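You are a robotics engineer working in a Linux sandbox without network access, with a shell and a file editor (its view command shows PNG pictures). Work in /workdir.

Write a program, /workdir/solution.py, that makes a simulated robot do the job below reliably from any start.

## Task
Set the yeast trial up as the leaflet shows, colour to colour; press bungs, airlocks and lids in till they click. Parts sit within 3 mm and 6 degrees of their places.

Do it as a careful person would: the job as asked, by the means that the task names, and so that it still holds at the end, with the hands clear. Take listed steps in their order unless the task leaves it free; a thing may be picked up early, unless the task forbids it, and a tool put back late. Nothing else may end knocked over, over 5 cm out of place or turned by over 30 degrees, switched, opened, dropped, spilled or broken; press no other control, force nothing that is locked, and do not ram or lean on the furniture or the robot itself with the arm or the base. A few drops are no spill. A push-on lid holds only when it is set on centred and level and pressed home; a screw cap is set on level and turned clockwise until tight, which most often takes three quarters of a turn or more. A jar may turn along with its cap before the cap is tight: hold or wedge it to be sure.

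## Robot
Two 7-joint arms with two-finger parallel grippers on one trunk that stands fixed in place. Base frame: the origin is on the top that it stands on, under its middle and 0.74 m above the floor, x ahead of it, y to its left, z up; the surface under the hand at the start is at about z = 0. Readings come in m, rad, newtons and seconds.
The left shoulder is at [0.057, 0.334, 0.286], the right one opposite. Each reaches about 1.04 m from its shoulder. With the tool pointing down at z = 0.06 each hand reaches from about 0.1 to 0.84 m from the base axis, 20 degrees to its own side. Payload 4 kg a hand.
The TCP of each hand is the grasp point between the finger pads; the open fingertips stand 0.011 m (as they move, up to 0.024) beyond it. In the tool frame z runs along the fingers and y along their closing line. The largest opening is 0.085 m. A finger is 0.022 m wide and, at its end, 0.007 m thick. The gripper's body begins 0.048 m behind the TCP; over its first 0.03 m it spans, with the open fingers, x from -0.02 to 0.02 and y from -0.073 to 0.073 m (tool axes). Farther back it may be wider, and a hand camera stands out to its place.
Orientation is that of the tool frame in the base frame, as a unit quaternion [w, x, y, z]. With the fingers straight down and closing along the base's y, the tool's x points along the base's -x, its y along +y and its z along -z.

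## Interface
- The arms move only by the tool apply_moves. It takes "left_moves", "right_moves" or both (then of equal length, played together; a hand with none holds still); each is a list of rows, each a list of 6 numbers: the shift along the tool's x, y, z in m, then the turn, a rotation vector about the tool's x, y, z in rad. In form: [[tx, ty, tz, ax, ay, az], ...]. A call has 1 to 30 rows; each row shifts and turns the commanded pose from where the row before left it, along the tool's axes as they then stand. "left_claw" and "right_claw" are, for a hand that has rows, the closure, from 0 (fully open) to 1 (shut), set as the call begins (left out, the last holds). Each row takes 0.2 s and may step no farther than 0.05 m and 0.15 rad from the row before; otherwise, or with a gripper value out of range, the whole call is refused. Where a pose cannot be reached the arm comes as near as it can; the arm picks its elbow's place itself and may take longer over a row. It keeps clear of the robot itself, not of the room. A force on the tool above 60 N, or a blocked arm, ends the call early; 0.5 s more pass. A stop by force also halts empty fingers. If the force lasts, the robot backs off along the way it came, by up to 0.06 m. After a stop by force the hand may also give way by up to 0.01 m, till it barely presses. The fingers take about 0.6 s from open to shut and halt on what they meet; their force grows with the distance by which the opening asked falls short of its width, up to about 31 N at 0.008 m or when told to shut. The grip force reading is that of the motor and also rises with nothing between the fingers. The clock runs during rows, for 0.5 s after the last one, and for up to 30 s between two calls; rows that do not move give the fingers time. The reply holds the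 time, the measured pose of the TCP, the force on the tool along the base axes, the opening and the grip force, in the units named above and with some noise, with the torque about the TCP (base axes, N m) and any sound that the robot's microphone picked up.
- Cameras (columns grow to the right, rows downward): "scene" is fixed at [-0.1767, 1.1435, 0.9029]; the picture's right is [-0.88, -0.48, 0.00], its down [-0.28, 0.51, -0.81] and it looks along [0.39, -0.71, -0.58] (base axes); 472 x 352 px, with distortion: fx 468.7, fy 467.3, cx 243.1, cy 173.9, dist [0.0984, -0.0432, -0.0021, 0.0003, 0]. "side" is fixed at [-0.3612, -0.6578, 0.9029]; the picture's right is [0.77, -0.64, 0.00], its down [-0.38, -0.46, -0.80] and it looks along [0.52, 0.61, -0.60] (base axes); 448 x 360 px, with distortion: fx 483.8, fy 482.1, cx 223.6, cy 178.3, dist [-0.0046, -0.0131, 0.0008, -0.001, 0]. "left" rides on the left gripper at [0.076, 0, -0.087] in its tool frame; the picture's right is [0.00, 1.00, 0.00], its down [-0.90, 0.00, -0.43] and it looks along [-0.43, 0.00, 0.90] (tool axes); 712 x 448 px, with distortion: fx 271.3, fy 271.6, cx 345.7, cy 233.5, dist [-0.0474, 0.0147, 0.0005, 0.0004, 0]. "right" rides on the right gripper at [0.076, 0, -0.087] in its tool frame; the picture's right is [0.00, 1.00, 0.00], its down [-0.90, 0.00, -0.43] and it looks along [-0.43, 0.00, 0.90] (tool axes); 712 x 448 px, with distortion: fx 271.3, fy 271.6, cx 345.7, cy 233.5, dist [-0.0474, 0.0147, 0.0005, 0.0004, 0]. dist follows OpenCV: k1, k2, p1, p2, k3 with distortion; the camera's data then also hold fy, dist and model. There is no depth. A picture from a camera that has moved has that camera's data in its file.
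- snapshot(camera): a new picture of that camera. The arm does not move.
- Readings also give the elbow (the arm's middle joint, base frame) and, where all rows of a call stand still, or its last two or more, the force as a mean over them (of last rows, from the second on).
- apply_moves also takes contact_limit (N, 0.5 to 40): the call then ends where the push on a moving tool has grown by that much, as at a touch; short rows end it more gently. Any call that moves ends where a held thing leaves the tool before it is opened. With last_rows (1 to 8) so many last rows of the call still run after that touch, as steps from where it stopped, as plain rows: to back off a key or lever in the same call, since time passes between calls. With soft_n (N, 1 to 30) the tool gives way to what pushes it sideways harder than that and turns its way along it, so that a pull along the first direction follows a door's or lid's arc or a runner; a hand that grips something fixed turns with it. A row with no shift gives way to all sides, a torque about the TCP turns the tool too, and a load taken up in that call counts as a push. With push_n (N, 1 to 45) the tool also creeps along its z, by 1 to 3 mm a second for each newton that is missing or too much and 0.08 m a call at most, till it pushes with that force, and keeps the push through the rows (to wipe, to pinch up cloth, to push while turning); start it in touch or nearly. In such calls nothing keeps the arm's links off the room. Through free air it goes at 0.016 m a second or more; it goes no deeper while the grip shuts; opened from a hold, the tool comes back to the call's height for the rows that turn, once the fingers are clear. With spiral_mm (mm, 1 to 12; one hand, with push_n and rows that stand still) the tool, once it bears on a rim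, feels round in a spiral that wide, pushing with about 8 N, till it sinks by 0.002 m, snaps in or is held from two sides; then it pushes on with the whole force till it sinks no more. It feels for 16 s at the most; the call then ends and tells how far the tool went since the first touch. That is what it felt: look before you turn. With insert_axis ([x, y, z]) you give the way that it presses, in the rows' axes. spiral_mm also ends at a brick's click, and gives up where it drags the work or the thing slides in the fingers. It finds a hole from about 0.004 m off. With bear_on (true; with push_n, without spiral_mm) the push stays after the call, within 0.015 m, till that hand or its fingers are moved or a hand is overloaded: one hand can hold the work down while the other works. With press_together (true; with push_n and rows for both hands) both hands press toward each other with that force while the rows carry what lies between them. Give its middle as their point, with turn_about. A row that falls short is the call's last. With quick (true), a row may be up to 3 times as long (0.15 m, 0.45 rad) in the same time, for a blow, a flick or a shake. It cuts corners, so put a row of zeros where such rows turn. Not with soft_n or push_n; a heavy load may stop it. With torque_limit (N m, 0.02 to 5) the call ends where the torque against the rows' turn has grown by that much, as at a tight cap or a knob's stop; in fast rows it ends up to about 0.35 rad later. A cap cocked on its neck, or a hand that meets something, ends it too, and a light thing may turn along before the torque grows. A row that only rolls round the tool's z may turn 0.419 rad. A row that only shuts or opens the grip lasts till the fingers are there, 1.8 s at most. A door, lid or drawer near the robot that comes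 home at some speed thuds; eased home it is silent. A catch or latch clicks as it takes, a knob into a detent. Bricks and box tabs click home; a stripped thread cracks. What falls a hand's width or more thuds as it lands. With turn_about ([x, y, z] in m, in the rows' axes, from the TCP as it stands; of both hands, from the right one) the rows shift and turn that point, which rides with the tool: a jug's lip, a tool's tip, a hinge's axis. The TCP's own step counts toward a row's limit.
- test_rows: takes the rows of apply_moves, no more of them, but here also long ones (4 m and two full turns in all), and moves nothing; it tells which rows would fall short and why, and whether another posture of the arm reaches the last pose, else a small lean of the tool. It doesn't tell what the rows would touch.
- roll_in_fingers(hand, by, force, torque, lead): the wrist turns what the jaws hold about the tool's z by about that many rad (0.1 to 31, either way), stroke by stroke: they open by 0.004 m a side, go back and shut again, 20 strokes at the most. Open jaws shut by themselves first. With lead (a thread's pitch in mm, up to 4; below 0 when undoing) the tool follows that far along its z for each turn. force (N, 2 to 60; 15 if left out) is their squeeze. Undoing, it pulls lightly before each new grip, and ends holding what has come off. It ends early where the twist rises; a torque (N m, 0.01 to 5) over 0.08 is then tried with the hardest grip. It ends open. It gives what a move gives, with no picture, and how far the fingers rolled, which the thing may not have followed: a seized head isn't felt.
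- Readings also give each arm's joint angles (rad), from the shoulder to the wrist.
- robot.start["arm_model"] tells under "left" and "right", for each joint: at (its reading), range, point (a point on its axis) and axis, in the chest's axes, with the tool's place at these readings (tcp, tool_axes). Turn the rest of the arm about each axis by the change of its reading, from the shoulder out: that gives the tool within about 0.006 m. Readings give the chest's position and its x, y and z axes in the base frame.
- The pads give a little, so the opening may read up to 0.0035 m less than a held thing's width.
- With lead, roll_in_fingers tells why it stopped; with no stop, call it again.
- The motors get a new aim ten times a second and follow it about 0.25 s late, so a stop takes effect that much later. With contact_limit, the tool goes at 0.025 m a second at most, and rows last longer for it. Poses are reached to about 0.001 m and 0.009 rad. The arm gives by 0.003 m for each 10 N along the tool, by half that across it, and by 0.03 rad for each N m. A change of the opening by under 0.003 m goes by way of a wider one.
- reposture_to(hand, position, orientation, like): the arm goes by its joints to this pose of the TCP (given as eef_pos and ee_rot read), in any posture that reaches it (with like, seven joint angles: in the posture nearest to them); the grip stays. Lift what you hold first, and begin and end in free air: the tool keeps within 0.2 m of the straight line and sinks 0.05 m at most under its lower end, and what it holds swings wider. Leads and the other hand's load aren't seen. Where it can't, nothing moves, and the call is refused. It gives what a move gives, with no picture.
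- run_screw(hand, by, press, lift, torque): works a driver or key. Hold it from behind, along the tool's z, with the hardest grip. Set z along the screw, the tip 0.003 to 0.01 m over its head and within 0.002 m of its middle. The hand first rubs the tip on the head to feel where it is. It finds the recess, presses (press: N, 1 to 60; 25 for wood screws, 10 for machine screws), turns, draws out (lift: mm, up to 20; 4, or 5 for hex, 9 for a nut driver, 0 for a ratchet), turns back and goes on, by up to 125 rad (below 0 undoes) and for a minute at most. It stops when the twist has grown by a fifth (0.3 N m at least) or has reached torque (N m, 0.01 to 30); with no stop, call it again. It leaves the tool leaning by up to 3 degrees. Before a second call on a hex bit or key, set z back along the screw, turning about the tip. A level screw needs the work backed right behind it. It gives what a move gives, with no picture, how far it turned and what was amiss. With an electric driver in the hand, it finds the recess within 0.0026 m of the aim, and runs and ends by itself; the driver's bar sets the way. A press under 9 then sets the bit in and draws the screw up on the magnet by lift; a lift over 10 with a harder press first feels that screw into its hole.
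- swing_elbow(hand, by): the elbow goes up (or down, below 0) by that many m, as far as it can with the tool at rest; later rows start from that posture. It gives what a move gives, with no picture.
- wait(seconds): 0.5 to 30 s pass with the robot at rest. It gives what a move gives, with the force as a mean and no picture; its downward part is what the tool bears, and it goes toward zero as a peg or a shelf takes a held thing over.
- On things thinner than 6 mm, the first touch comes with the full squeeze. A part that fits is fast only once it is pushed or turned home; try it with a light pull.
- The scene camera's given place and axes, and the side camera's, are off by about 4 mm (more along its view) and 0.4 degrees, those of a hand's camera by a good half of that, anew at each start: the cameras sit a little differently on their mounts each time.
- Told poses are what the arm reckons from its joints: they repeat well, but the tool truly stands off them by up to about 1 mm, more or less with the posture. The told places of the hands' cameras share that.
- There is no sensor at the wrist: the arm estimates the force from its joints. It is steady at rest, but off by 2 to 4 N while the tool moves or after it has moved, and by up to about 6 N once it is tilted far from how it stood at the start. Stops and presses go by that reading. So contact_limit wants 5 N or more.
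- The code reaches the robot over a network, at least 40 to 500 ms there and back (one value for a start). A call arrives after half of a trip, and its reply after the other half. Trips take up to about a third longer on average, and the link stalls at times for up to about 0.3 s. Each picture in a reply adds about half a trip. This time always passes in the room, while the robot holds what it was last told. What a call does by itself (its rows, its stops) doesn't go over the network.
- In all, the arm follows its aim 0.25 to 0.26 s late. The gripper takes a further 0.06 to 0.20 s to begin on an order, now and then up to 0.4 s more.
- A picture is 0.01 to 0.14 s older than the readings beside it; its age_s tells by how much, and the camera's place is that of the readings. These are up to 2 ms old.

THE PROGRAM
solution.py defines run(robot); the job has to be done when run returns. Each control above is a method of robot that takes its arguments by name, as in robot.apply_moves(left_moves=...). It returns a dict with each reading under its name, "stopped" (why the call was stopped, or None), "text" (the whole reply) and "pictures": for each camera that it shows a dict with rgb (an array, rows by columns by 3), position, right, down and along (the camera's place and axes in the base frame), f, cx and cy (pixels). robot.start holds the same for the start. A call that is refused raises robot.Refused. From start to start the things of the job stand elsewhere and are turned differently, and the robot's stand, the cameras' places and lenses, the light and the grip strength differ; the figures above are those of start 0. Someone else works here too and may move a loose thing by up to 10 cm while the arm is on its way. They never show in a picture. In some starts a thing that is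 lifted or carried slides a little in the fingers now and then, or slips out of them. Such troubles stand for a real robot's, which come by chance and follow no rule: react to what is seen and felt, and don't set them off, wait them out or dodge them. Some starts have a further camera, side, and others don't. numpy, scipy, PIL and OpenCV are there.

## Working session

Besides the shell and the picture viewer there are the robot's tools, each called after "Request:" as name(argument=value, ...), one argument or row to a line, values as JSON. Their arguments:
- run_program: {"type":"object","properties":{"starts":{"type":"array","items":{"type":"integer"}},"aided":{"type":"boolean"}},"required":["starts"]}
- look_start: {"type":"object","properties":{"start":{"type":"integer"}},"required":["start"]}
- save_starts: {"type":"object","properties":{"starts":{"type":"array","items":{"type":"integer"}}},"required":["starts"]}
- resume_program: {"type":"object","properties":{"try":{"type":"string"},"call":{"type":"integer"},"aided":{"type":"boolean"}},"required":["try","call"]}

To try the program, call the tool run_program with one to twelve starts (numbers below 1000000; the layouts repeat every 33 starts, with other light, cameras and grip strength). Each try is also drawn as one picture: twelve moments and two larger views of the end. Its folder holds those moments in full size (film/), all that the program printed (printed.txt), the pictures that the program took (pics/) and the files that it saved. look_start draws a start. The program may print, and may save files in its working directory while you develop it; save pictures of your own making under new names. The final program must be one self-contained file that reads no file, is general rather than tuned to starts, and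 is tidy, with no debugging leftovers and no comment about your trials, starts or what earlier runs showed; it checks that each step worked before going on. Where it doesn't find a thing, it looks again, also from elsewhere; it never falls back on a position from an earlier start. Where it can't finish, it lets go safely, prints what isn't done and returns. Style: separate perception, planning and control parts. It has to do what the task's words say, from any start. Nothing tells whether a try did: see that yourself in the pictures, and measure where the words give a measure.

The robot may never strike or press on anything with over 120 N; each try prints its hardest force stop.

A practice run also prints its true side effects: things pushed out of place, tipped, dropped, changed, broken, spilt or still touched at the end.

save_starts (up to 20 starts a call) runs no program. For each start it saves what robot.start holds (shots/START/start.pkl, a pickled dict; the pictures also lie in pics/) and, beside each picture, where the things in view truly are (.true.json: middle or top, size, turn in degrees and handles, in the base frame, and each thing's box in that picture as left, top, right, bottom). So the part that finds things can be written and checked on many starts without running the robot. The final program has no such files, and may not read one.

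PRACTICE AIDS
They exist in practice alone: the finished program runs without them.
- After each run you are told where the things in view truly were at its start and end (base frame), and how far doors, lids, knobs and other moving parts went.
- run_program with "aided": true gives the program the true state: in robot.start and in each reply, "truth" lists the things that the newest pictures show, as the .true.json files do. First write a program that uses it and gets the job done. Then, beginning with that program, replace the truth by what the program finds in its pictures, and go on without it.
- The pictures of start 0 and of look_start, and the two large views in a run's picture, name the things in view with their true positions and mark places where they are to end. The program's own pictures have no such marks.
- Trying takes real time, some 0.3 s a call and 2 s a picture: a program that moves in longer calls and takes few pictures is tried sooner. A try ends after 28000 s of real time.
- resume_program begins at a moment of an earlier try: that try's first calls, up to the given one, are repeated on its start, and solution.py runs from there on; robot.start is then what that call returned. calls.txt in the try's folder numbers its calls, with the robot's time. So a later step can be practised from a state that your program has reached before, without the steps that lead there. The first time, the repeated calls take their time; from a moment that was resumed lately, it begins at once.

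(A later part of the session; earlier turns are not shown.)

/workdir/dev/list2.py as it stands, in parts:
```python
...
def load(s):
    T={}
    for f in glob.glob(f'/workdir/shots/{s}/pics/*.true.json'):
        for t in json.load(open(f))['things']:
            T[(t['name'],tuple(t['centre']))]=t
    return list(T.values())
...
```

```bash
cd /workdir; cut -c1-330 runs/009_start6/printed.txt | sed "s/\['stops so far.*//" | sed 's/(right hand).*/STOP/' | grep -v '^left_\|^chest'
```

```text
offset [0.005, 0] [0.006 0.    0.053]
mv6 err [0.2 0.1 8.5] [-3.  0.  0.] 184.4 right [0.3556, 0.0402, 0.2638] F [-0.2, -0.1, 1.1] w 0.0375 28.0 stop stopped in row 5 STOP
    TRUE blue-footed airlock [0.35, 0.039, 0.193] 0 150.0 [0.149, 0.237]
    TRUE blue airlock lid [0.355, 0.039, 0.244] 0 38.0 [0.237, 0.25]
[-0.01, -0.02, 0.06]
offset [0, 0.004] [0.    0.004 0.053]
mv6 err [-0.4 -0.2  6.8] [0. 0. 0.] 188.1 right [0.35, 0.0439, 0.2621] F [-0.6, -0.2, 0.3] w 0.0375 28.1 stop stopped in row 6 STOP
    TRUE blue-footed airlock [0.35, 0.039, 0.193] 0 150.0 [0.149, 0.237]
    TRUE blue airlock lid [0.35, 0.043, 0.242] 9 39.0 [0.231, 0.253]
[0.09, -0.03, 0.04]
offset [0.003, 0] [0.004 0.    0.053]
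mv6 err [0.1 0.4 7.9] [0. 0. 0.] 191.5 right [0.3535, 0.0405, 0.2632] F [-1.2, -0.4, 2.5] w 0.0375 28.4 stop stopped in row 5 STOP
    TRUE blue-footed airlock [0.35, 0.04, 0.193] 1 150.0 [0.149, 0.237]
    TRUE blue airlock lid [0.353, 0.039, 0.243] 1 40.0 [0.236, 0.25]
[0.14, -0.06, 0.13]
offset [0, -0.003] [ 0.001 -0.003  0.053]
mv6 err [0.  0.6 4.4] [ 6. -3.  1.] 195.3 right [0.3504, 0.0377, 0.2597] F [-1.3, -1.3, 6.7] w 0.0375 28.1 stop None 
    TRUE blue-footed airlock [0.35, 0.04, 0.193] 1 150.0 [0.148, 0.237]
    TRUE blue airlock lid [0.35, 0.037, 0.24] 11 42.0 [0.229, 0.252]
[0.37, -0.01, 0.05]
offset [-0.002, 0] [-0.002  0.     0.053]
mv6 err [ 0.2 -0.7  1.5] [-3. -3. -1.] 198.8 right [0.3486, 0.0394, 0.2568] F [-1.0, -1.0, 2.7] w 0.0375 28.2 stop None 
    TRUE blue-footed airlock [0.349, 0.04, 0.193] 1 150.0 [0.149, 0.237]
    TRUE blue airlock lid [0.349, 0.039, 0.237] 11 42.0 [0.226, 0.249]
[0.0, -0.24, -0.01]
offset [0, 0.002] [0.001 0.002 0.054]
mv6 err [0.4 0.1 5.6] [-0.  0. -1.] 203.3 right [0.3508, 0.0422, 0.2609] F [-0.8, 0.2, -1.1] w 0.0375 27.9 stop stopped in row 6 STOP
    TRUE blue-footed airlock [0.35, 0.039, 0.193] 0 151.0 [0.149, 0.237]
    TRUE blue airlock lid [0.351, 0.041, 0.242] 5 44.0 [0.233, 0.25]
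[0.04, -0.01, 0.1]
offset [0.0015, 0] [ 0.002 -0.001  0.054]
mv6 err [0.9 0.2 7.6] [ 8. -0.  1.] 207.0 right [0.3528, 0.0403, 0.2629] F [-1.3, 1.3, -0.3] w 0.0375 27.7 stop stopped in row 6 STOP
    TRUE blue-footed airlock [0.35, 0.039, 0.193] 0 151.0 [0.149, 0.237]
    TRUE blue airlock lid [0.353, 0.039, 0.244] 4 44.0 [0.236, 0.252]
[-0.15, -0.06, 0.03]
offset [0, -0.0015] [ 0.    -0.002  0.054]
mv6 err [-0.2  0.   7.6] [10. -4.  1.] 210.5 right [0.3502, 0.0386, 0.2629] F [-1.9, 1.2, -0.1] w 0.0372 27.8 stop stopped in row 6 STOP
    TRUE blue-footed airlock [0.35, 0.039, 0.193] 0 151.0 [0.149, 0.237]
    TRUE blue airlock lid [0.35, 0.038, 0.244] 1 44.0 [0.237, 0.25]
[-0.09, -0.24, 0.09]
mv1 err [-0.4 -0.9  0.5] [ 0. -6.  1.] 212.3 right [0.3525, 0.0417, 0.2668] F [-1.1, 0.5, 0.4] w 0.0372 27.1 stop None 
mv1 err [-0.5 -0.1  0.5] [ 0. -6.  1.] 213.1 right [0.3524, 0.0425, 0.2648] F [-1.0, 0.5, 0.3] w 0.0372 27.4 stop None 
mv5 err [-1.3 -1.  -2.5] [ 7. -4.  1.] 230.6 right [0.3516, 0.0416, 0.2618] F [-1.2, 0.1, 7.9] w 0.0372 27.7 stop None ['the right tool went since the first touch: [-0.001, -0.0009, -0.0006]', 'stops so far: 1, the hardest at 67 N']
    TRUE blue-footed airlock [0.349, 0.038, 0.193] 2 151.0 [0.148, 0.238]
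    TRUE blue airlock lid [0.352, 0.041, 0.243] 2 44.0 [0.235, 0.25]
time_s: 230.6
right_eef_pos: [0.3516, 0.0416, 0.2618]
right_ee_rot: [0.003, -0.707, 0.707, 0.004]
right_wrist_force: [-1.2, 0.1, 7.9]
right_mean force: [-1.47, -0.49, 8.56]
right_moment: [0.13, 0.18, 0.08]
right_gripper_width: 0.0372
right_gripper_force: 27.7
right_joint angles: [1.066, 0.422, 0.253, 1.477, -0.117, 1.25, -2.37]
right_elbow: [0.1489, -0.1811, 0.669]
right joints allow a turn about the tool's z of: [1.571, -6.283]
the right tool went since the first touch: [-0.001, -0.0009, -0.0006]
stops so far: 1, the hardest at 67 N
```

```bash
cd /workdir; ls; ls dev runs; cat dev/basic.py dev/kin.py dev/exp.py dev/cam.py
```

```text
dev
pics
runs
shots
solution.py
start0
dev:
__pycache__
a.png
b.png
basic.py
cam.py
exp.py
fitik.py
kin.py
l006.png
l009.png
l011.png
list.py
list2.py
m1.png
m2.png
map0.png
map1.png
map2.png
maps.py
mont.py
pics.py
s0_left.png
s0_right.png
s0_scene.png
s0_side.png

runs:
003_start0
004_start0
005_start6
006_start6
007_start6
008_start6
009_start6
import numpy as np, time
from scipy.spatial.transform import Rotation as Rot
def q2R(q): return Rot.from_quat([q[1],q[2],q[3],q[0]]).as_matrix()
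def R2q(R):
    q=Rot.from_matrix(R).as_quat(); return [q[3],q[0],q[1],q[2]]
def unit(v): v=np.asarray(v,float); return v/np.linalg.norm(v)
def frame(z,x):
    z=unit(z); x=np.asarray(x,float); x=unit(x-z*(x@z)); return np.c_[x,np.cross(z,x),z]
class B:
    def __init__(s,robot):
        s.r=robot; s.last=robot.start
    def pose(s,h): return np.array(s.last[h+'_eef_pos']),q2R(s.last[h+'_ee_rot'])
    def rows(s,h,p,R=None,step=0.03,ast=0.12):
        p0,R0=s.pose(h); R=R0 if R is None else R
        w=Rot.from_matrix(R0.T@R).as_rotvec(); d=np.asarray(p)-p0
        n=int(max(1,np.ceil(np.linalg.norm(d)/step),np.ceil(np.linalg.norm(w)/ast)))
        out=[]
        for i in range(n):
            Ri=R0@Rot.from_rotvec(w*i/n).as_matrix()
            out.append([float(v) for v in np.r_[Ri.T@d/n,w/n]])
        return out
    def go(s,h,p,R=None,step=0.03,ast=0.12,claw=None,**kw):
        rows=s.rows(h,p,R,step,ast)
        for i in range(0,len(rows),30):
            a={h+'_moves':rows[i:i+30]}
            if claw is not None: a[h+'_claw']=claw
            t=time.time()
            s.last=s.r.apply_moves(**a,**kw)
            s.rep(h,f'go {len(rows)} rows {time.time()-t:.1f}s')
            if s.last['stopped']: break
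        return s.last
    def claw(s,h,c,n=1):
        s.last=s.r.apply_moves(**{h+'_moves':[[0]*6]*n,h+'_claw':c}); s.rep(h,'claw'); return s.last
    def rep(s,h,m=''):
        L=s.last
        print(m,L['time_s'],h,L[h+'_eef_pos'],'F',L[h+'_wrist_force'],'w',L[h+'_gripper_width'],L[h+'_gripper_force'],'stop',L['stopped'],list(L.get('pictures') or []),{k:v for k,v in L.items() if 'sound' in k})
    def snap(s,c):
        t=time.time(); r=s.r.snapshot(camera=c); print('snap',c,round(time.time()-t,2)); return r['pictures'][c]
import numpy as np
from scipy.spatial.transform import Rotation as Rot
def skew(a): return np.array([[0,-a[2],a[1]],[a[2],0,-a[0]],[-a[1],a[0],0]])
class Kin:
    def __init__(s,start,h):
        m=start['arm_model'][h]; c=np.array(start['chest position']); A=np.array(start['chest axes']).T
        s.at=np.array(m['at']); s.lo,s.hi=np.array(m['range']).T
        s.pt=np.array(m['point'])@A.T+c; s.ax=np.array(m['axis'])@A.T; s.ax/=np.linalg.norm(s.ax,axis=1)[:,None]
        s.tcp=A@np.array(m['tcp'])+c; s.R=Rot.from_matrix(A@np.array(m['tool_axes']).T).as_matrix()
        s.K=np.array([skew(a) for a in s.ax]); s.K2=s.K@s.K
    def fk(s,q):
        q=np.atleast_2d(q); n=len(q); d=q-s.at
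        R=np.broadcast_to(np.eye(3),(n,3,3)); t=np.zeros((n,3)); P=np.empty((n,7,3)); Z=np.empty((n,7,3))
        for i in range(7):
            P[:,i]=R@s.pt[i]+t; Z[:,i]=R@s.ax[i]
            R=R@(np.eye(3)+np.sin(d[:,i])[:,None,None]*s.K[i]+(1-np.cos(d[:,i]))[:,None,None]*s.K2[i])
            t=P[:,i]-R@s.pt[i]
        return R@s.tcp+t,R@s.R,P,Z
    def jac(s,p,P,Z): return np.concatenate([np.cross(Z,p[:,None]-P),Z],2).transpose(0,2,1)
    def ik(s,q,p,R,it=30,lam=0.03):
        q=np.atleast_2d(q).astype(float).copy()
        for _ in range(it):
            p1,R1,P,Z=s.fk(q); e=np.c_[p-p1,Rot.from_matrix(R@R1.transpose(0,2,1)).as_rotvec()]
            J=s.jac(p1,P,Z); dq=(J.transpose(0,2,1)@np.linalg.solve(J@J.transpose(0,2,1)+lam**2*np.eye(6),e[...,None]))[...,0]
            dq*=np.minimum(1,0.4/(np.abs(dq).max(1,keepdims=True)+1e-9)); q=np.clip(q+dq,s.lo,s.hi)
        return q,np.linalg.norm(e,axis=1)
import sys,os,pickle,json
sys.path.insert(0,'/workdir/dev')
from basic import *
from kin import *
def down(yaw,tilt=0):
    "camera side at yaw (deg); tilt>0: body leans toward the camera side (camera low)"
    a=np.radians(yaw); t=np.radians(tilt); u=np.array([np.cos(a),np.sin(a),0])
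    return frame(-np.sin(t)*u-np.cos(t)*np.array([0,0,1]),u)
class X(B):
    def __init__(s,robot):
        B.__init__(s,robot); s.K=None
        st=robot.start if 'arm_model' in robot.start else pickle.load(open(f'/workdir/shots/{os.getcwd().split("start")[-1].split("_")[0]}/start.pkl','rb'))
        s.K={h:Kin(st,h) for h in('left','right')}
    def tr(s,*names):
        for t in s.last.get('truth',[]):
            if any(n in t['name'] for n in names): print('    TRUE',t['name'],t['centre'],t['tilt'],t['yaw'],t['foot_top_z'])
    def rep(s,h,m=''):
        L=s.last; extra=[l for l in L['text'].split('\n') if not l.startswith(('left_','right_','time_s','chest','left joints','right joints'))]
        print(m,L['time_s'],h,L[h+'_eef_pos'],'F',L[h+'_wrist_force'],'w',L[h+'_gripper_width'],L[h+'_gripper_force'],'stop',L['stopped'],extra)
    def snap(s,c):
        r=s.r.snapshot(camera=c); return r['pictures'][c]
    def jgo(s,h,p,R,claw=None):
        "joint-space path followed by rows"
        k=s.K[h]; q0=np.array(s.last[h+'_joint angles']); p=np.array(p,float)
        seeds=np.array([q0+[0,0,0,0,0,0,d] for d in(0,2,-2,4,-4)]); seeds[:,2]*=0.5; seeds=np.clip(seeds,k.lo,k.hi)
        q,e=k.ik(seeds,p,R,80); c=np.where(e<1e-3,np.abs(q-q0).sum(1),99); 
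        if c.min()>=99: print('NO IK',p); return
        q1=q[np.argmin(c)]
        for n in range(1,90):
            P,Rs,_,_=k.fk(q0+np.linspace(0,1,n+1)[:,None]*(q1-q0)); p0,R0=s.pose(h); P[0]=p0;Rs[0]=R0
            rows=[np.r_[Rs[i].T@(P[i+1]-P[i]),Rot.from_matrix(Rs[i].T@Rs[i+1]).as_rotvec()] for i in range(n)]
            if max(np.linalg.norm(r[:3]) for r in rows)<.045 and max(np.linalg.norm(r[3:]) for r in rows)<.145: break
        rows=[[float(v) for v in r] for r in rows]
        for i in range(0,n,30):
            a={h+'_moves':rows[i:i+30]}
            if claw is not None: a[h+'_claw']=claw
            s.last=s.r.apply_moves(**a); s.rep(h,f'jgo {n}')
        s.go(h,p,R)
    def mv(s,h,rows,**k):
        s.last=s.r.apply_moves(**{h+'_moves':[[float(v) for v in r] for r in rows]},**k); s.rep(h,'mv'); return s.last
    def wait(s,h,t=0.5): s.last=s.r.wait(seconds=t); s.rep(h,'wait')
class Y(X):
    "tracks the commanded pose"
    def __init__(s,robot):
        X.__init__(s,robot); s.cmd={h:B.pose(s,h) for h in('left','right')}
    def pose(s,h): return s.cmd[h]
    def meas(s,h): return B.pose(s,h)
    def mv(s,h,rows,quiet=False,**k):
        for i in range(0,len(rows),30):
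            part=[[float(v) for v in r] for r in rows[i:i+30]]
            s.last=s.r.apply_moves(**{h+'_moves':part},**k)
            p,R=s.cmd[h]
            for r in part: p=p+R@np.array(r[:3]); R=R@Rot.from_rotvec(r[3:]).as_matrix()
            m,Rm=s.meas(h); s.cmd[h]=(p,R)
            s.rep(h,f'mv{len(part)} err {np.round((m-p)*1000,1)} {np.round(Rot.from_matrix(Rm@R.T).as_rotvec()*1000)}')
            if s.last['stopped'] or 'commanded' in s.last['text'] or 'push_n' in k: s.cmd[h]=(m,R if np.linalg.norm(Rm-R)<.05 else Rm); break
        return s.last
    def go(s,h,p,R=None,step=0.04,ast=0.14,claw=None,**kw):
        if claw is not None: kw[h+'_claw']=claw
        return s.mv(h,s.rows(h,p,R,step,ast),**kw)
    def rp(s,h,p,R):
        s.last=s.r.reposture_to(hand=h,position=[float(v) for v in p],orientation=[float(v) for v in R2q(R)]); s.cmd[h]=(np.array(p,float),R); s.rep(h,'rp'); print(s.last[h+'_joint angles'])
    def jgo(s,h,p,R,claw=None):
        k=s.K[h]; q0=np.array(s.last[h+'_joint angles']); p=np.array(p,float)
        seeds=np.array([q0+[0,0,0,0,0,0,d] for d in(0,2,-2,4,-4)]); seeds[:,2]*=0.5; seeds=np.clip(seeds,k.lo,k.hi)
        q,e=k.ik(seeds,p,R,80); c=np.where(e<1e-3,np.abs(q-q0).sum(1),99); 
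        if c.min()>=99: print('NO IK',p); return s.rp(h,p,R)
        q1=q[np.argmin(c)]
        for n in range(1,90):
            P,Rs,_,_=k.fk(q0+np.linspace(0,1,n+1)[:,None]*(q1-q0)); P[0],Rs[0]=s.pose(h); P[-1]=p;Rs[-1]=R
            rows=[np.r_[Rs[i].T@(P[i+1]-P[i]),Rot.from_matrix(Rs[i].T@Rs[i+1]).as_rotvec()] for i in range(n)]
            if max(np.linalg.norm(r[:3]) for r in rows)<.045 and max(np.linalg.norm(r[3:]) for r in rows)<.145: break
        s.mv(h,rows,**({h+'_claw':claw} if claw is not None else {}))
        if np.linalg.norm(s.meas(h)[0]-p)>.005: s.rp(h,p,R)
    def find(s,name,near=None):
        T=[t for t in s.last['truth'] if name in t['name']]
        if near is not None: T.sort(key=lambda t:np.linalg.norm(np.array(t['centre'][:2])-near))
        return np.array(T[0]['centre']),T[0]
import numpy as np,cv2,json
class Cam:
    def __init__(s,d,rgb=None):
        s.p=np.array(d['position'],float); M=np.c_[d['right'],d['down'],d['along']]; u,_,v=np.linalg.svd(M); s.R=u@v
        s.f=np.array([d['f'],d.get('fy',d['f'])]); s.c=np.array([d['cx'],d['cy']]); s.d=np.array(d.get('dist',[0]*5),float); s.rgb=d.get('rgb',rgb)
    def proj(s,X):
        Y=(np.asarray(X,float)-s.p)@s.R; x=Y[...,0]/Y[...,2]; y=Y[...,1]/Y[...,2]; r2=x*x+y*y; k1,k2,p1,p2,k3=s.d
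        g=1+k1*r2+k2*r2*r2+k3*r2**3
        return np.stack([x*g+2*p1*x*y+p2*(r2+2*x*x),y*g+p1*(r2+2*y*y)+2*p2*x*y],-1)*s.f+s.c
    def ray(s,uv):
        K=np.array([[s.f[0],0,s.c[0]],[0,s.f[1],s.c[1]],[0,0,1]])
        n=cv2.undistortPointsIter(np.array(uv,float).reshape(-1,1,2),K,s.d,None,None,(3,30,1e-9)).reshape(-1,2)
        return np.c_[n,np.ones(len(n))]@s.R.T
    def onz(s,uv,z):
        d=s.ray(uv); return s.p+d*((z-s.p[2])/d[:,2])[:,None]
def loadpic(p):
    return Cam(json.load(open(p.replace('.png','.json'))),cv2.imread(p)[:,:,::-1].copy())
def rectify(c,o,u,v,ur,vr,res=0.00025,grid=0.01,gain=1):
    a=np.arange(ur[0],ur[1],res); b=np.arange(vr[0],vr[1],res)
    X=np.array(o)+a[None,:,None]*np.array(u)+b[:,None,None]*np.array(v)
    m=c.proj(X).astype(np.float32); im=cv2.remap(np.ascontiguousarray(c.rgb[:,:,::-1]),m[...,0],m[...,1],cv2.INTER_CUBIC)
    if gain!=1: im=(255*(im/255.)**(1/gain)).astype(np.uint8)
    if grid:
        ov=im.copy()
        for g in np.arange(np.ceil(ur[0]/grid),ur[1]/grid):
            x=int(round((g*grid-ur[0])/res)); cv2.line(ov,(x,0),(x,len(b)),(0,255,0) if g else (255,0,255),1)
        for g in np.arange(np.ceil(vr[0]/grid),vr[1]/grid):
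            y=int(round((g*grid-vr[0])/res)); cv2.line(ov,(0,y),(len(a),y),(0,255,0) if g else (255,0,255),1)
        im=cv2.addWeighted(im,.7,ov,.3,0)
        k=max(1,int(round(36*res/grid)))
        for g in np.arange(np.ceil(ur[0]/grid),ur[1]/grid):
            if g%k==0: cv2.putText(im,str(int(round(g*grid*1000))),(int((g*grid-ur[0])/res)-8,10),0,.35,(255,255,255),1)
        for g in np.arange(np.ceil(vr[0]/grid),vr[1]/grid):
            if g%k==0: cv2.putText(im,str(int(round(g*grid*1000))),(0,int((g*grid-vr[0])/res)+3),0,.35,(255,255,255),1)
    return im
```

```bash
cd /workdir; cat dev/mont.py dev/pics.py dev/list2.py; cat solution.py; ls shots/0 shots/0/pics; cat shots/0/pics/*left*.true.json | head -c 3000
```

```text
import pickle,cv2,numpy as np,sys
def mont(ims,cols,w=None):
    if w: ims=[cv2.resize(i,(w,int(i.shape[0]*w/i.shape[1])),interpolation=cv2.INTER_AREA if w<i.shape[1] else cv2.INTER_CUBIC) for i in ims]
    H=max(i.shape[0] for i in ims);W=max(i.shape[1] for i in ims)
    rows=(len(ims)+cols-1)//cols
    o=np.zeros((rows*H,cols*W,3),np.uint8)
    for k,i in enumerate(ims):
        o[k//cols*H:k//cols*H+i.shape[0],k%cols*W:k%cols*W+i.shape[1]]=i
    return o
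if __name__=='__main__':
    cam=sys.argv[1]; out=sys.argv[2]; cols=int(sys.argv[3])
    ims=[]
    for s in sys.argv[4:]:
        st=pickle.load(open(f'/workdir/shots/{s}/start.pkl','rb'))
        im=st['pictures'][cam]['rgb'][:,:,::-1].copy()
        cv2.putText(im,s,(5,20),0,0.7,(0,255,0),2)
        ims.append(im)
    cv2.imwrite(out,mont(ims,cols))
import cv2,glob,sys
sys.path.insert(0,'/workdir/dev')
from mont import mont
run=glob.glob(f'/workdir/runs/{sys.argv[1]}*')[0]
f=[x for x in sorted(glob.glob(run+'/pics/*.png'),key=lambda x:int(x.split('/')[-1].split('_')[0])) if '/000' not in x]
a,b=int(sys.argv[2]),int(sys.argv[3]); print(len(f))
ims=[]
for x in f[a:b]:
    im=cv2.imread(x); cv2.putText(im,x.split('/')[-1],(5,20),0,.7,(0,255,0),2); ims.append(im)
cv2.imwrite('/workdir/dev/a.png',mont(ims,3,560))
import json,glob,pickle,collections
import numpy as np
def load(s):
    T={}
    for f in glob.glob(f'/workdir/shots/{s}/pics/*.true.json'):
        for t in json.load(open(f))['things']:
            T[(t['name'],tuple(t['centre']))]=t
    return list(T.values())
if __name__=='__main__':
  K=collections.defaultdict(list)
  for s in range(33):
    T=load(s)
    ref=[t for t in T if 'leaflet' in t['name'] or 'holder' in t['name']]
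    print(s,[(t['name'][:6],t['centre'],t['yaw']) for t in ref])
    for t in T:
        for k in ('bottle','bung','footed','bell','lid'):
            if k in t['name'] and 'holder' not in t['name']: K[k].append((s,t,ref[0]))
  for k,v in K.items():
    print('=====',k)
    c=collections.Counter((t['tilt'],t['centre'][2]) for s,t,r in v)
    print(sorted(c.items()))
    P=np.array([t['centre'] for s,t,r in v]); print(P.min(0),P.max(0))
import sys
sys.path.insert(0,'/workdir/dev')
from exp import *
def run(robot):
    b=Y(robot); L,R='left','right'; up=np.array([0,0,1.])
    p0,H=b.pose(R); c,t=b.find('blue airlock lid'); c2,_=b.find('blue bung'); p0=p0+(c2-c)*[1,1,0]+up*(0.240-c[2]+0.0065)
    rep=b.rep
    for d in ([.005,0],[0,.004],[.003,0],[0,-.003],[-.002,0],[0,.002],[0.0015,0],[0,-.0015]):
        b.rep=lambda *a:None
        p=p0+[d[0],d[1],0]; b.go(R,p); c,_=b.find('blue airlock lid'); c2,_=b.find('blue-footed'); print('offset',d,np.round(c-c2,3))
        b.rep=rep
        b.go(R,p-up*0.011,step=0.002,contact_limit=7); b.tr('blue-f','blue airlock lid'); print(b.last['right_moment'])
        b.rep=lambda *a:None
        b.go(R,p)
    b.rep=rep
    p=p0+[0.0025,0.0025,0]; b.go(R,p); b.go(R,p-up*0.002)
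    b.mv(R,[[0]*6]*5,push_n=18,spiral_mm=4); b.tr('blue-f','blue airlock lid'); print(b.last['text'])
shots/0:
pics
start.pkl

shots/0/pics:
000_left.json
000_left.png
000_left.true.json
000_right.json
000_right.png
000_right.true.json
000_scene.json
000_scene.png
000_scene.true.json
000_side.json
000_side.png
000_side.true.json
{"time_s": 0.0, "things": [{"name": "red-labelled trial bottle", "centre": [0.604, 0.453, 0.028], "size": [0.056, 0.056, 0.135], "yaw": 91.0, "tilt": 90, "foot_top_z": [-0.01, 0.066], "box": [208, 245, 257, 326]}, {"name": "airlock bell", "centre": [0.328, 0.272, 0.03], "size": [0.02, 0.02, 0.036], "yaw": 174.0, "tilt": 0, "foot_top_z": [0.012, 0.048], "box": [20, 89, 70, 109]}, {"name": "yellow-labelled trial bottle", "centre": [0.41, 0.395, 0.08], "size": [0.056, 0.056, 0.135], "yaw": 154.0, "tilt": 0, "foot_top_z": [0.012, 0.147], "box": [72, 144, 195, 213]}, {"name": "airlock bell", "centre": [0.244, 0.133, 0.03], "size": [0.02, 0.02, 0.036], "yaw": 8.0, "tilt": 0, "foot_top_z": [0.012, 0.048]}, {"name": "blue-labelled trial bottle", "centre": [0.258, 0.283, 0.08], "size": [0.056, 0.056, 0.135], "yaw": 103.0, "tilt": 0, "foot_top_z": [0.012, 0.147], "box": [-33, -5, 66, 60]}, {"name": "airlock bell", "centre": [0.482, -0.252, 0.03], "size": [0.02, 0.02, 0.036], "yaw": -56.0, "tilt": 0, "foot_top_z": [0.012, 0.048]}, {"name": "red bung", "centre": [0.289, 0.494, 0.027], "size": [0.027, 0.026, 0.03], "yaw": -143.0, "tilt": 0, "foot_top_z": [0.012, 0.042], "box": [207, 40, 240, 71]}, {"name": "red-footed airlock", "centre": [0.311, 0.124, 0.028], "size": [0.032, 0.032, 0.088], "yaw": 5.0, "tilt": 90, "foot_top_z": [0.012, 0.044]}, {"name": "red airlock lid", "centre": [0.165, -0.165, 0.014], "size": [0.038, 0.038, 0.013], "yaw": -152.0, "tilt":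 26, "foot_top_z": [-0.003, 0.031]}, {"name": "yellow bung", "centre": [0.489, 0.13, 0.027], "size": [0.027, 0.026, 0.03], "yaw": -39.0, "tilt": 0, "foot_top_z": [0.012, 0.042], "box": [-17, 214, 26, 237]}, {"name": "yellow-footed airlock", "centre": [0.528, -0.202, 0.044], "size": [0.032, 0.032, 0.088], "yaw": 95.0, "tilt": 0, "foot_top_z": [0.0, 0.088]}, {"name": "yellow airlock lid", "centre": [0.268, 0.017, 0.019], "size": [0.038, 0.038, 0.013], "yaw": 57.0, "tilt": 0, "foot_top_z": [0.012, 0.025]}, {"name": "blue bung", "centre": [0.243, 0.379, 0.027], "size": [0.027, 0.026, 0.03], "yaw": 23.0, "tilt": 0, "foot_top_z": [0.012, 0.042], "box": [83, 0, 131, 26]}, {"name": "blue-footed airlock", "centre": [0.235, -0.102, 0.028], "size": [0.032, 0.032, 0.088], "yaw": 175.0, "tilt": 90, "foot_top_z": [0.012, 0.044]}, {"name": "blue airlock lid", "centre": [0.168, -0.041, 0.015], "size": [0.038, 0.038, 0.013], "yaw": 128.0, "tilt": 32, "foot_top_z": [-0.004, 0.035]}, {"name": "bottle holder", "centre": [0.4, 0.13, 0.031], "size": [0.29, 0.092, 0.038], "yaw": -90.0, "tilt": 0, "foot_top_z": [0.012, 0.05], "box": [-27, 122, 100, 200]}]}
```

View /workdir/start0/pics/000_scene.png

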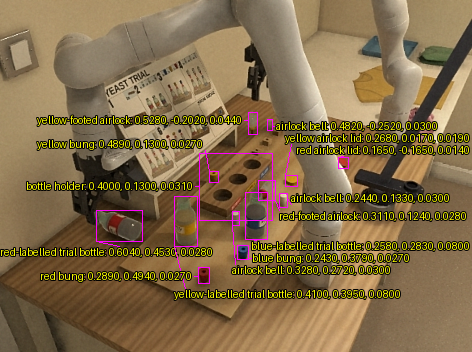

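View /workdir/start0/pics/000_right.png

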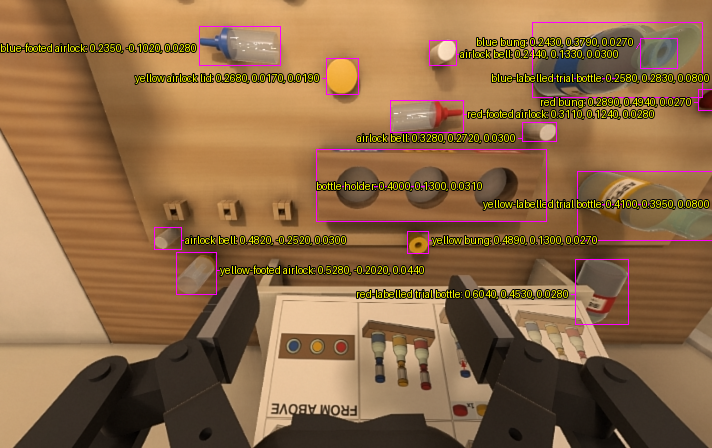

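```bash
cd /workdir; ls runs/005_start6/pics | grep png | tr '\n' ' '; python3 dev/pics.py 005 0 6; which gcc g++ clang cc; python3 -c "import numba" ; python3 -c "import sklearn"; python3 -c "import mujoco"; pip list 2>/dev/null
```

```text
000_left.png 000_right.png 000_scene.png 000_side.png 006_left.png 009_left.png 013_left.png 016_left.png 020_left.png 026_left.png 028_left.png 030_left.png 034_left.png 038_left.png 046_left.png 052_left.png 054_left.png 058_left.png 061_left.png 066_left.png 071_right.png 088_right.png 089_left.png 093_left.png 094_right.png 21which: no gcc in (/usr/local/sbin:/usr/local/bin:/usr/sbin:/usr/bin:/sbin:/bin)
which: no g++ in (/usr/local/sbin:/usr/local/bin:/usr/sbin:/usr/bin:/sbin:/bin)
which: no clang in (/usr/local/sbin:/usr/local/bin:/usr/sbin:/usr/bin:/sbin:/bin)
which: no cc in (/usr/local/sbin:/usr/local/bin:/usr/sbin:/usr/bin:/sbin:/bin)
Traceback (most recent call last):
  File "<string>", line 1, in <module>
    import numba
ModuleNotFoundError: No module named 'numba'
Traceback (most recent call last):
  File "<string>", line 1, in <module>
    import sklearn
ModuleNotFoundError: No module named 'sklearn'
```

View /workdir/dev/a.png

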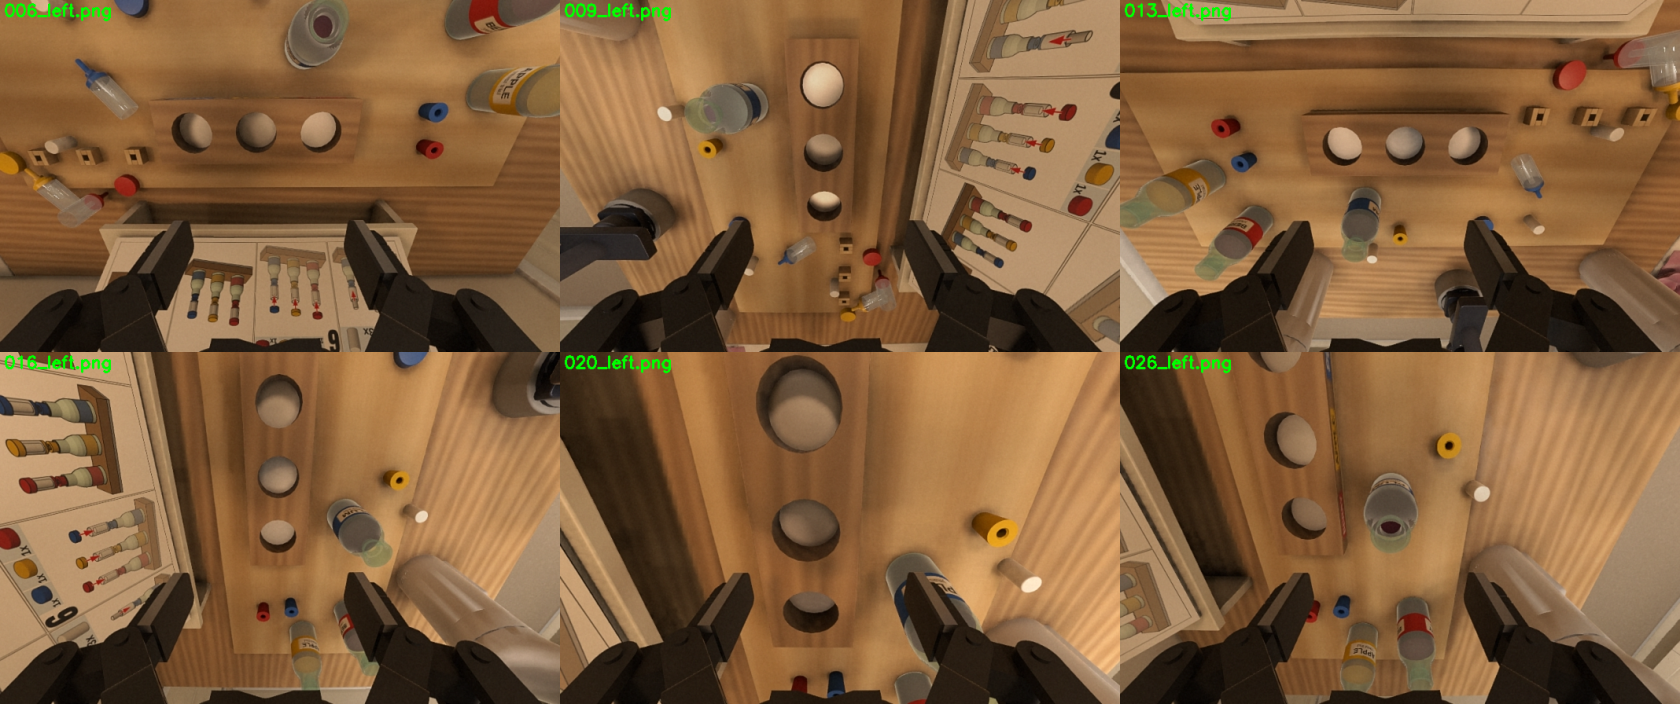

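```bash
cd /workdir; python3 - <<'E'
import pickle,numpy as np
np.set_printoptions(precision=4,suppress=True,linewidth=150)
for s in (0,6,11):
    st=pickle.load(open(f'shots/{s}/start.pkl','rb'))
    for h in('left','right'):
        m=st['arm_model'][h]
        print(s,h,np.array(m['at']),st[h+'_eef_pos'],st['chest position'])
        if s==0:
            print(np.array(m['point'])+st['chest position']);print(np.array(m['axis']))
E
tail -30 runs/007_start6/calls.txt | cut -c1-200; grep -h "commanded" runs/*/printed.txt | cut -c1-400 | head -5
```

```text
0 left [-0.5878  0.3801  0.17    1.427  -0.0648  1.3411 -2.3778] [0.4138, 0.6275, 0.2941] [-0.0001, 0.0, 0.2856]
[[0.0599 0.33   0.1573]
 [0.0569 0.3345 0.2856]
 [0.1183 0.3831 0.481 ]
 [0.1876 0.4217 0.676 ]
 [0.3389 0.5569 0.6278]
 [0.4137 0.6279 0.6036]
 [0.4137 0.6276 0.4361]]
[[ 0.      0.     -1.    ]
 [-0.5546  0.8321  0.    ]
 [ 0.3088  0.2058  0.9286]
 [-0.6773  0.7331  0.0628]
 [ 0.7052  0.6711 -0.2289]
 [-0.6894  0.7244 -0.0002]
 [-0.0008 -0.001  -1.    ]]
0 right [ 0.8627  0.4037  0.0312  1.3378 -0.0126  1.3999  2.3105] [0.3755, 0.0256, 0.3097] [-0.0001, 0.0, 0.2856]
[[ 0.0599 -0.33    0.1573]
 [ 0.064  -0.3335  0.2856]
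 [ 0.1226 -0.2749  0.4791]
 [ 0.1716 -0.2078  0.6725]
 [ 0.3052 -0.0517  0.6371]
 [ 0.3754  0.0256  0.6191]
 [ 0.3753  0.0258  0.4517]]
[[ 0.      0.      1.    ]
 [-0.7596  0.6504  0.    ]
 [-0.2555 -0.2983 -0.9196]
 [-0.7405  0.6719 -0.0123]
 [-0.6638 -0.7285  0.1696]
 [-0.7392  0.6735  0.0001]
 [-0.0003 -0.0004  1.    ]]
6 left [ 0.2789  0.3342  0.9358  1.506  -0.2707  1.4368 -2.4752] [0.4485, 0.4855, 0.3287] [-0.0001, -0.0001, 0.2859]
6 right [ 0.8406  0.3719  0.0215  1.2224 -0.0073  1.5458  2.323 ] [0.3759, 0.0152, 0.3607] [-0.0001, -0.0001, 0.2859]
11 left [-0.6774  0.6439 -1.3537  1.6362  0.6386  1.3886  2.3836] [0.4674, 0.2765, 0.2634] [-0.0, 0.0001, 0.2858]
11 right [-0.3184  0.5733 -0.9819  1.4729  0.4807  1.3512  2.4484] [0.5026, -0.2066, 0.2672] [-0.0, 0.0001, 0.2858]
145 166.1 s snapshot
146 166.3 s snapshot
147 167.5 s apply_moves
148 169.3 s apply_moves
149 169.4 s snapshot
150 169.7 s snapshot
151 171.4 s apply_moves
152 173.2 s apply_moves
153 173.4 s snapshot
154 174.5 s apply_moves
155 176.3 s apply_moves
156 176.4 s snapshot
157 178.6 s apply_moves
158 181.0 s apply_moves
159 181.9 s apply_moves
160 182.0 s snapshot
161 182.3 s snapshot
162 183.2 s apply_moves
163 184.0 s apply_moves
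164 184.9 s apply_moves
165 185.8 s apply_moves
166 186.8 s apply_moves
167 188.4 s apply_moves
168 189.2 s apply_moves
169 190.1 s apply_moves
170 190.9 s apply_moves
171 192.6 s apply_moves
172 193.7 s apply_moves
173 193.8 s snapshot
174 194.1 s snapshot
go 9 rows 4.8s 41.9 left [0.3503, 0.0398, 0.1578] F [-0.1, -0.4, -2.0] w 0.0325 28.9 stop stopped in row 7 (left hand): the force on the tool changed by as much as was asked; the commanded pose now lies on the row's line, as far along as the tool got ["stopped in row 7 (left hand): the force on the tool changed by as much as was asked; the commanded pose now lies on the row's line, as far along as
go 1 rows 1.9s 86.1 left [0.3511, 0.0396, 0.179] F [0.2, 0.4, 1.8] w 0.0269 29.0 stop stopped in row 1 (left hand): the force on the tool passed its limit at 63 N (the readings are from after the stop); the commanded pose is now the measured one ['heard: pop', 'stops so far: 1, the hardest at 63 N', 'stopped in row 1 (left hand): the force on the tool passed its limit at 63 N (the readings are fro
mv3 err [-1.7  3.2 53. ] [119.   3.   1.] 113.2 right [0.3336, -0.0429, 0.127] F [-1.1, 0.5, 0.5] w 0.0552 0.0 stop stopped in row 3 (right hand): the force on the tool passed its limit at 67 N (the readings are from after the stop); the commanded pose is now the measured one ['stops so far: 1, the hardest at 67 N', 'stopped in row 3 (right hand): the force on the tool passed its limit at 67 N (th
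mv7 err [ 1.2 -0.1 10.3] [ 2. -2.  1.] 130.3 right [0.353, 0.028, 0.2403] F [1.0, -0.5, 0.5] w 0.0316 28.9 stop stopped in row 6 (right hand): the force on the tool changed by as much as was asked; the commanded pose now lies on the row's line, as far along as the tool got ['stops so far: 1, the hardest at 67 N', "stopped in row 6 (right hand): the force on the tool changed by as much as was asked
mv7 err [-0.3  0.3  9.5] [ 0. -3.  0.] 133.8 right [0.3475, 0.0324, 0.2395] F [1.1, -0.3, -0.1] w 0.0316 28.9 stop stopped in row 6 (right hand): the force on the tool changed by as much as was asked; the commanded pose now lies on the row's line, as far along as the tool got ['stops so far: 1, the hardest at 67 N', "stopped in row 6 (right hand): the force on the tool changed by as much as was as
```

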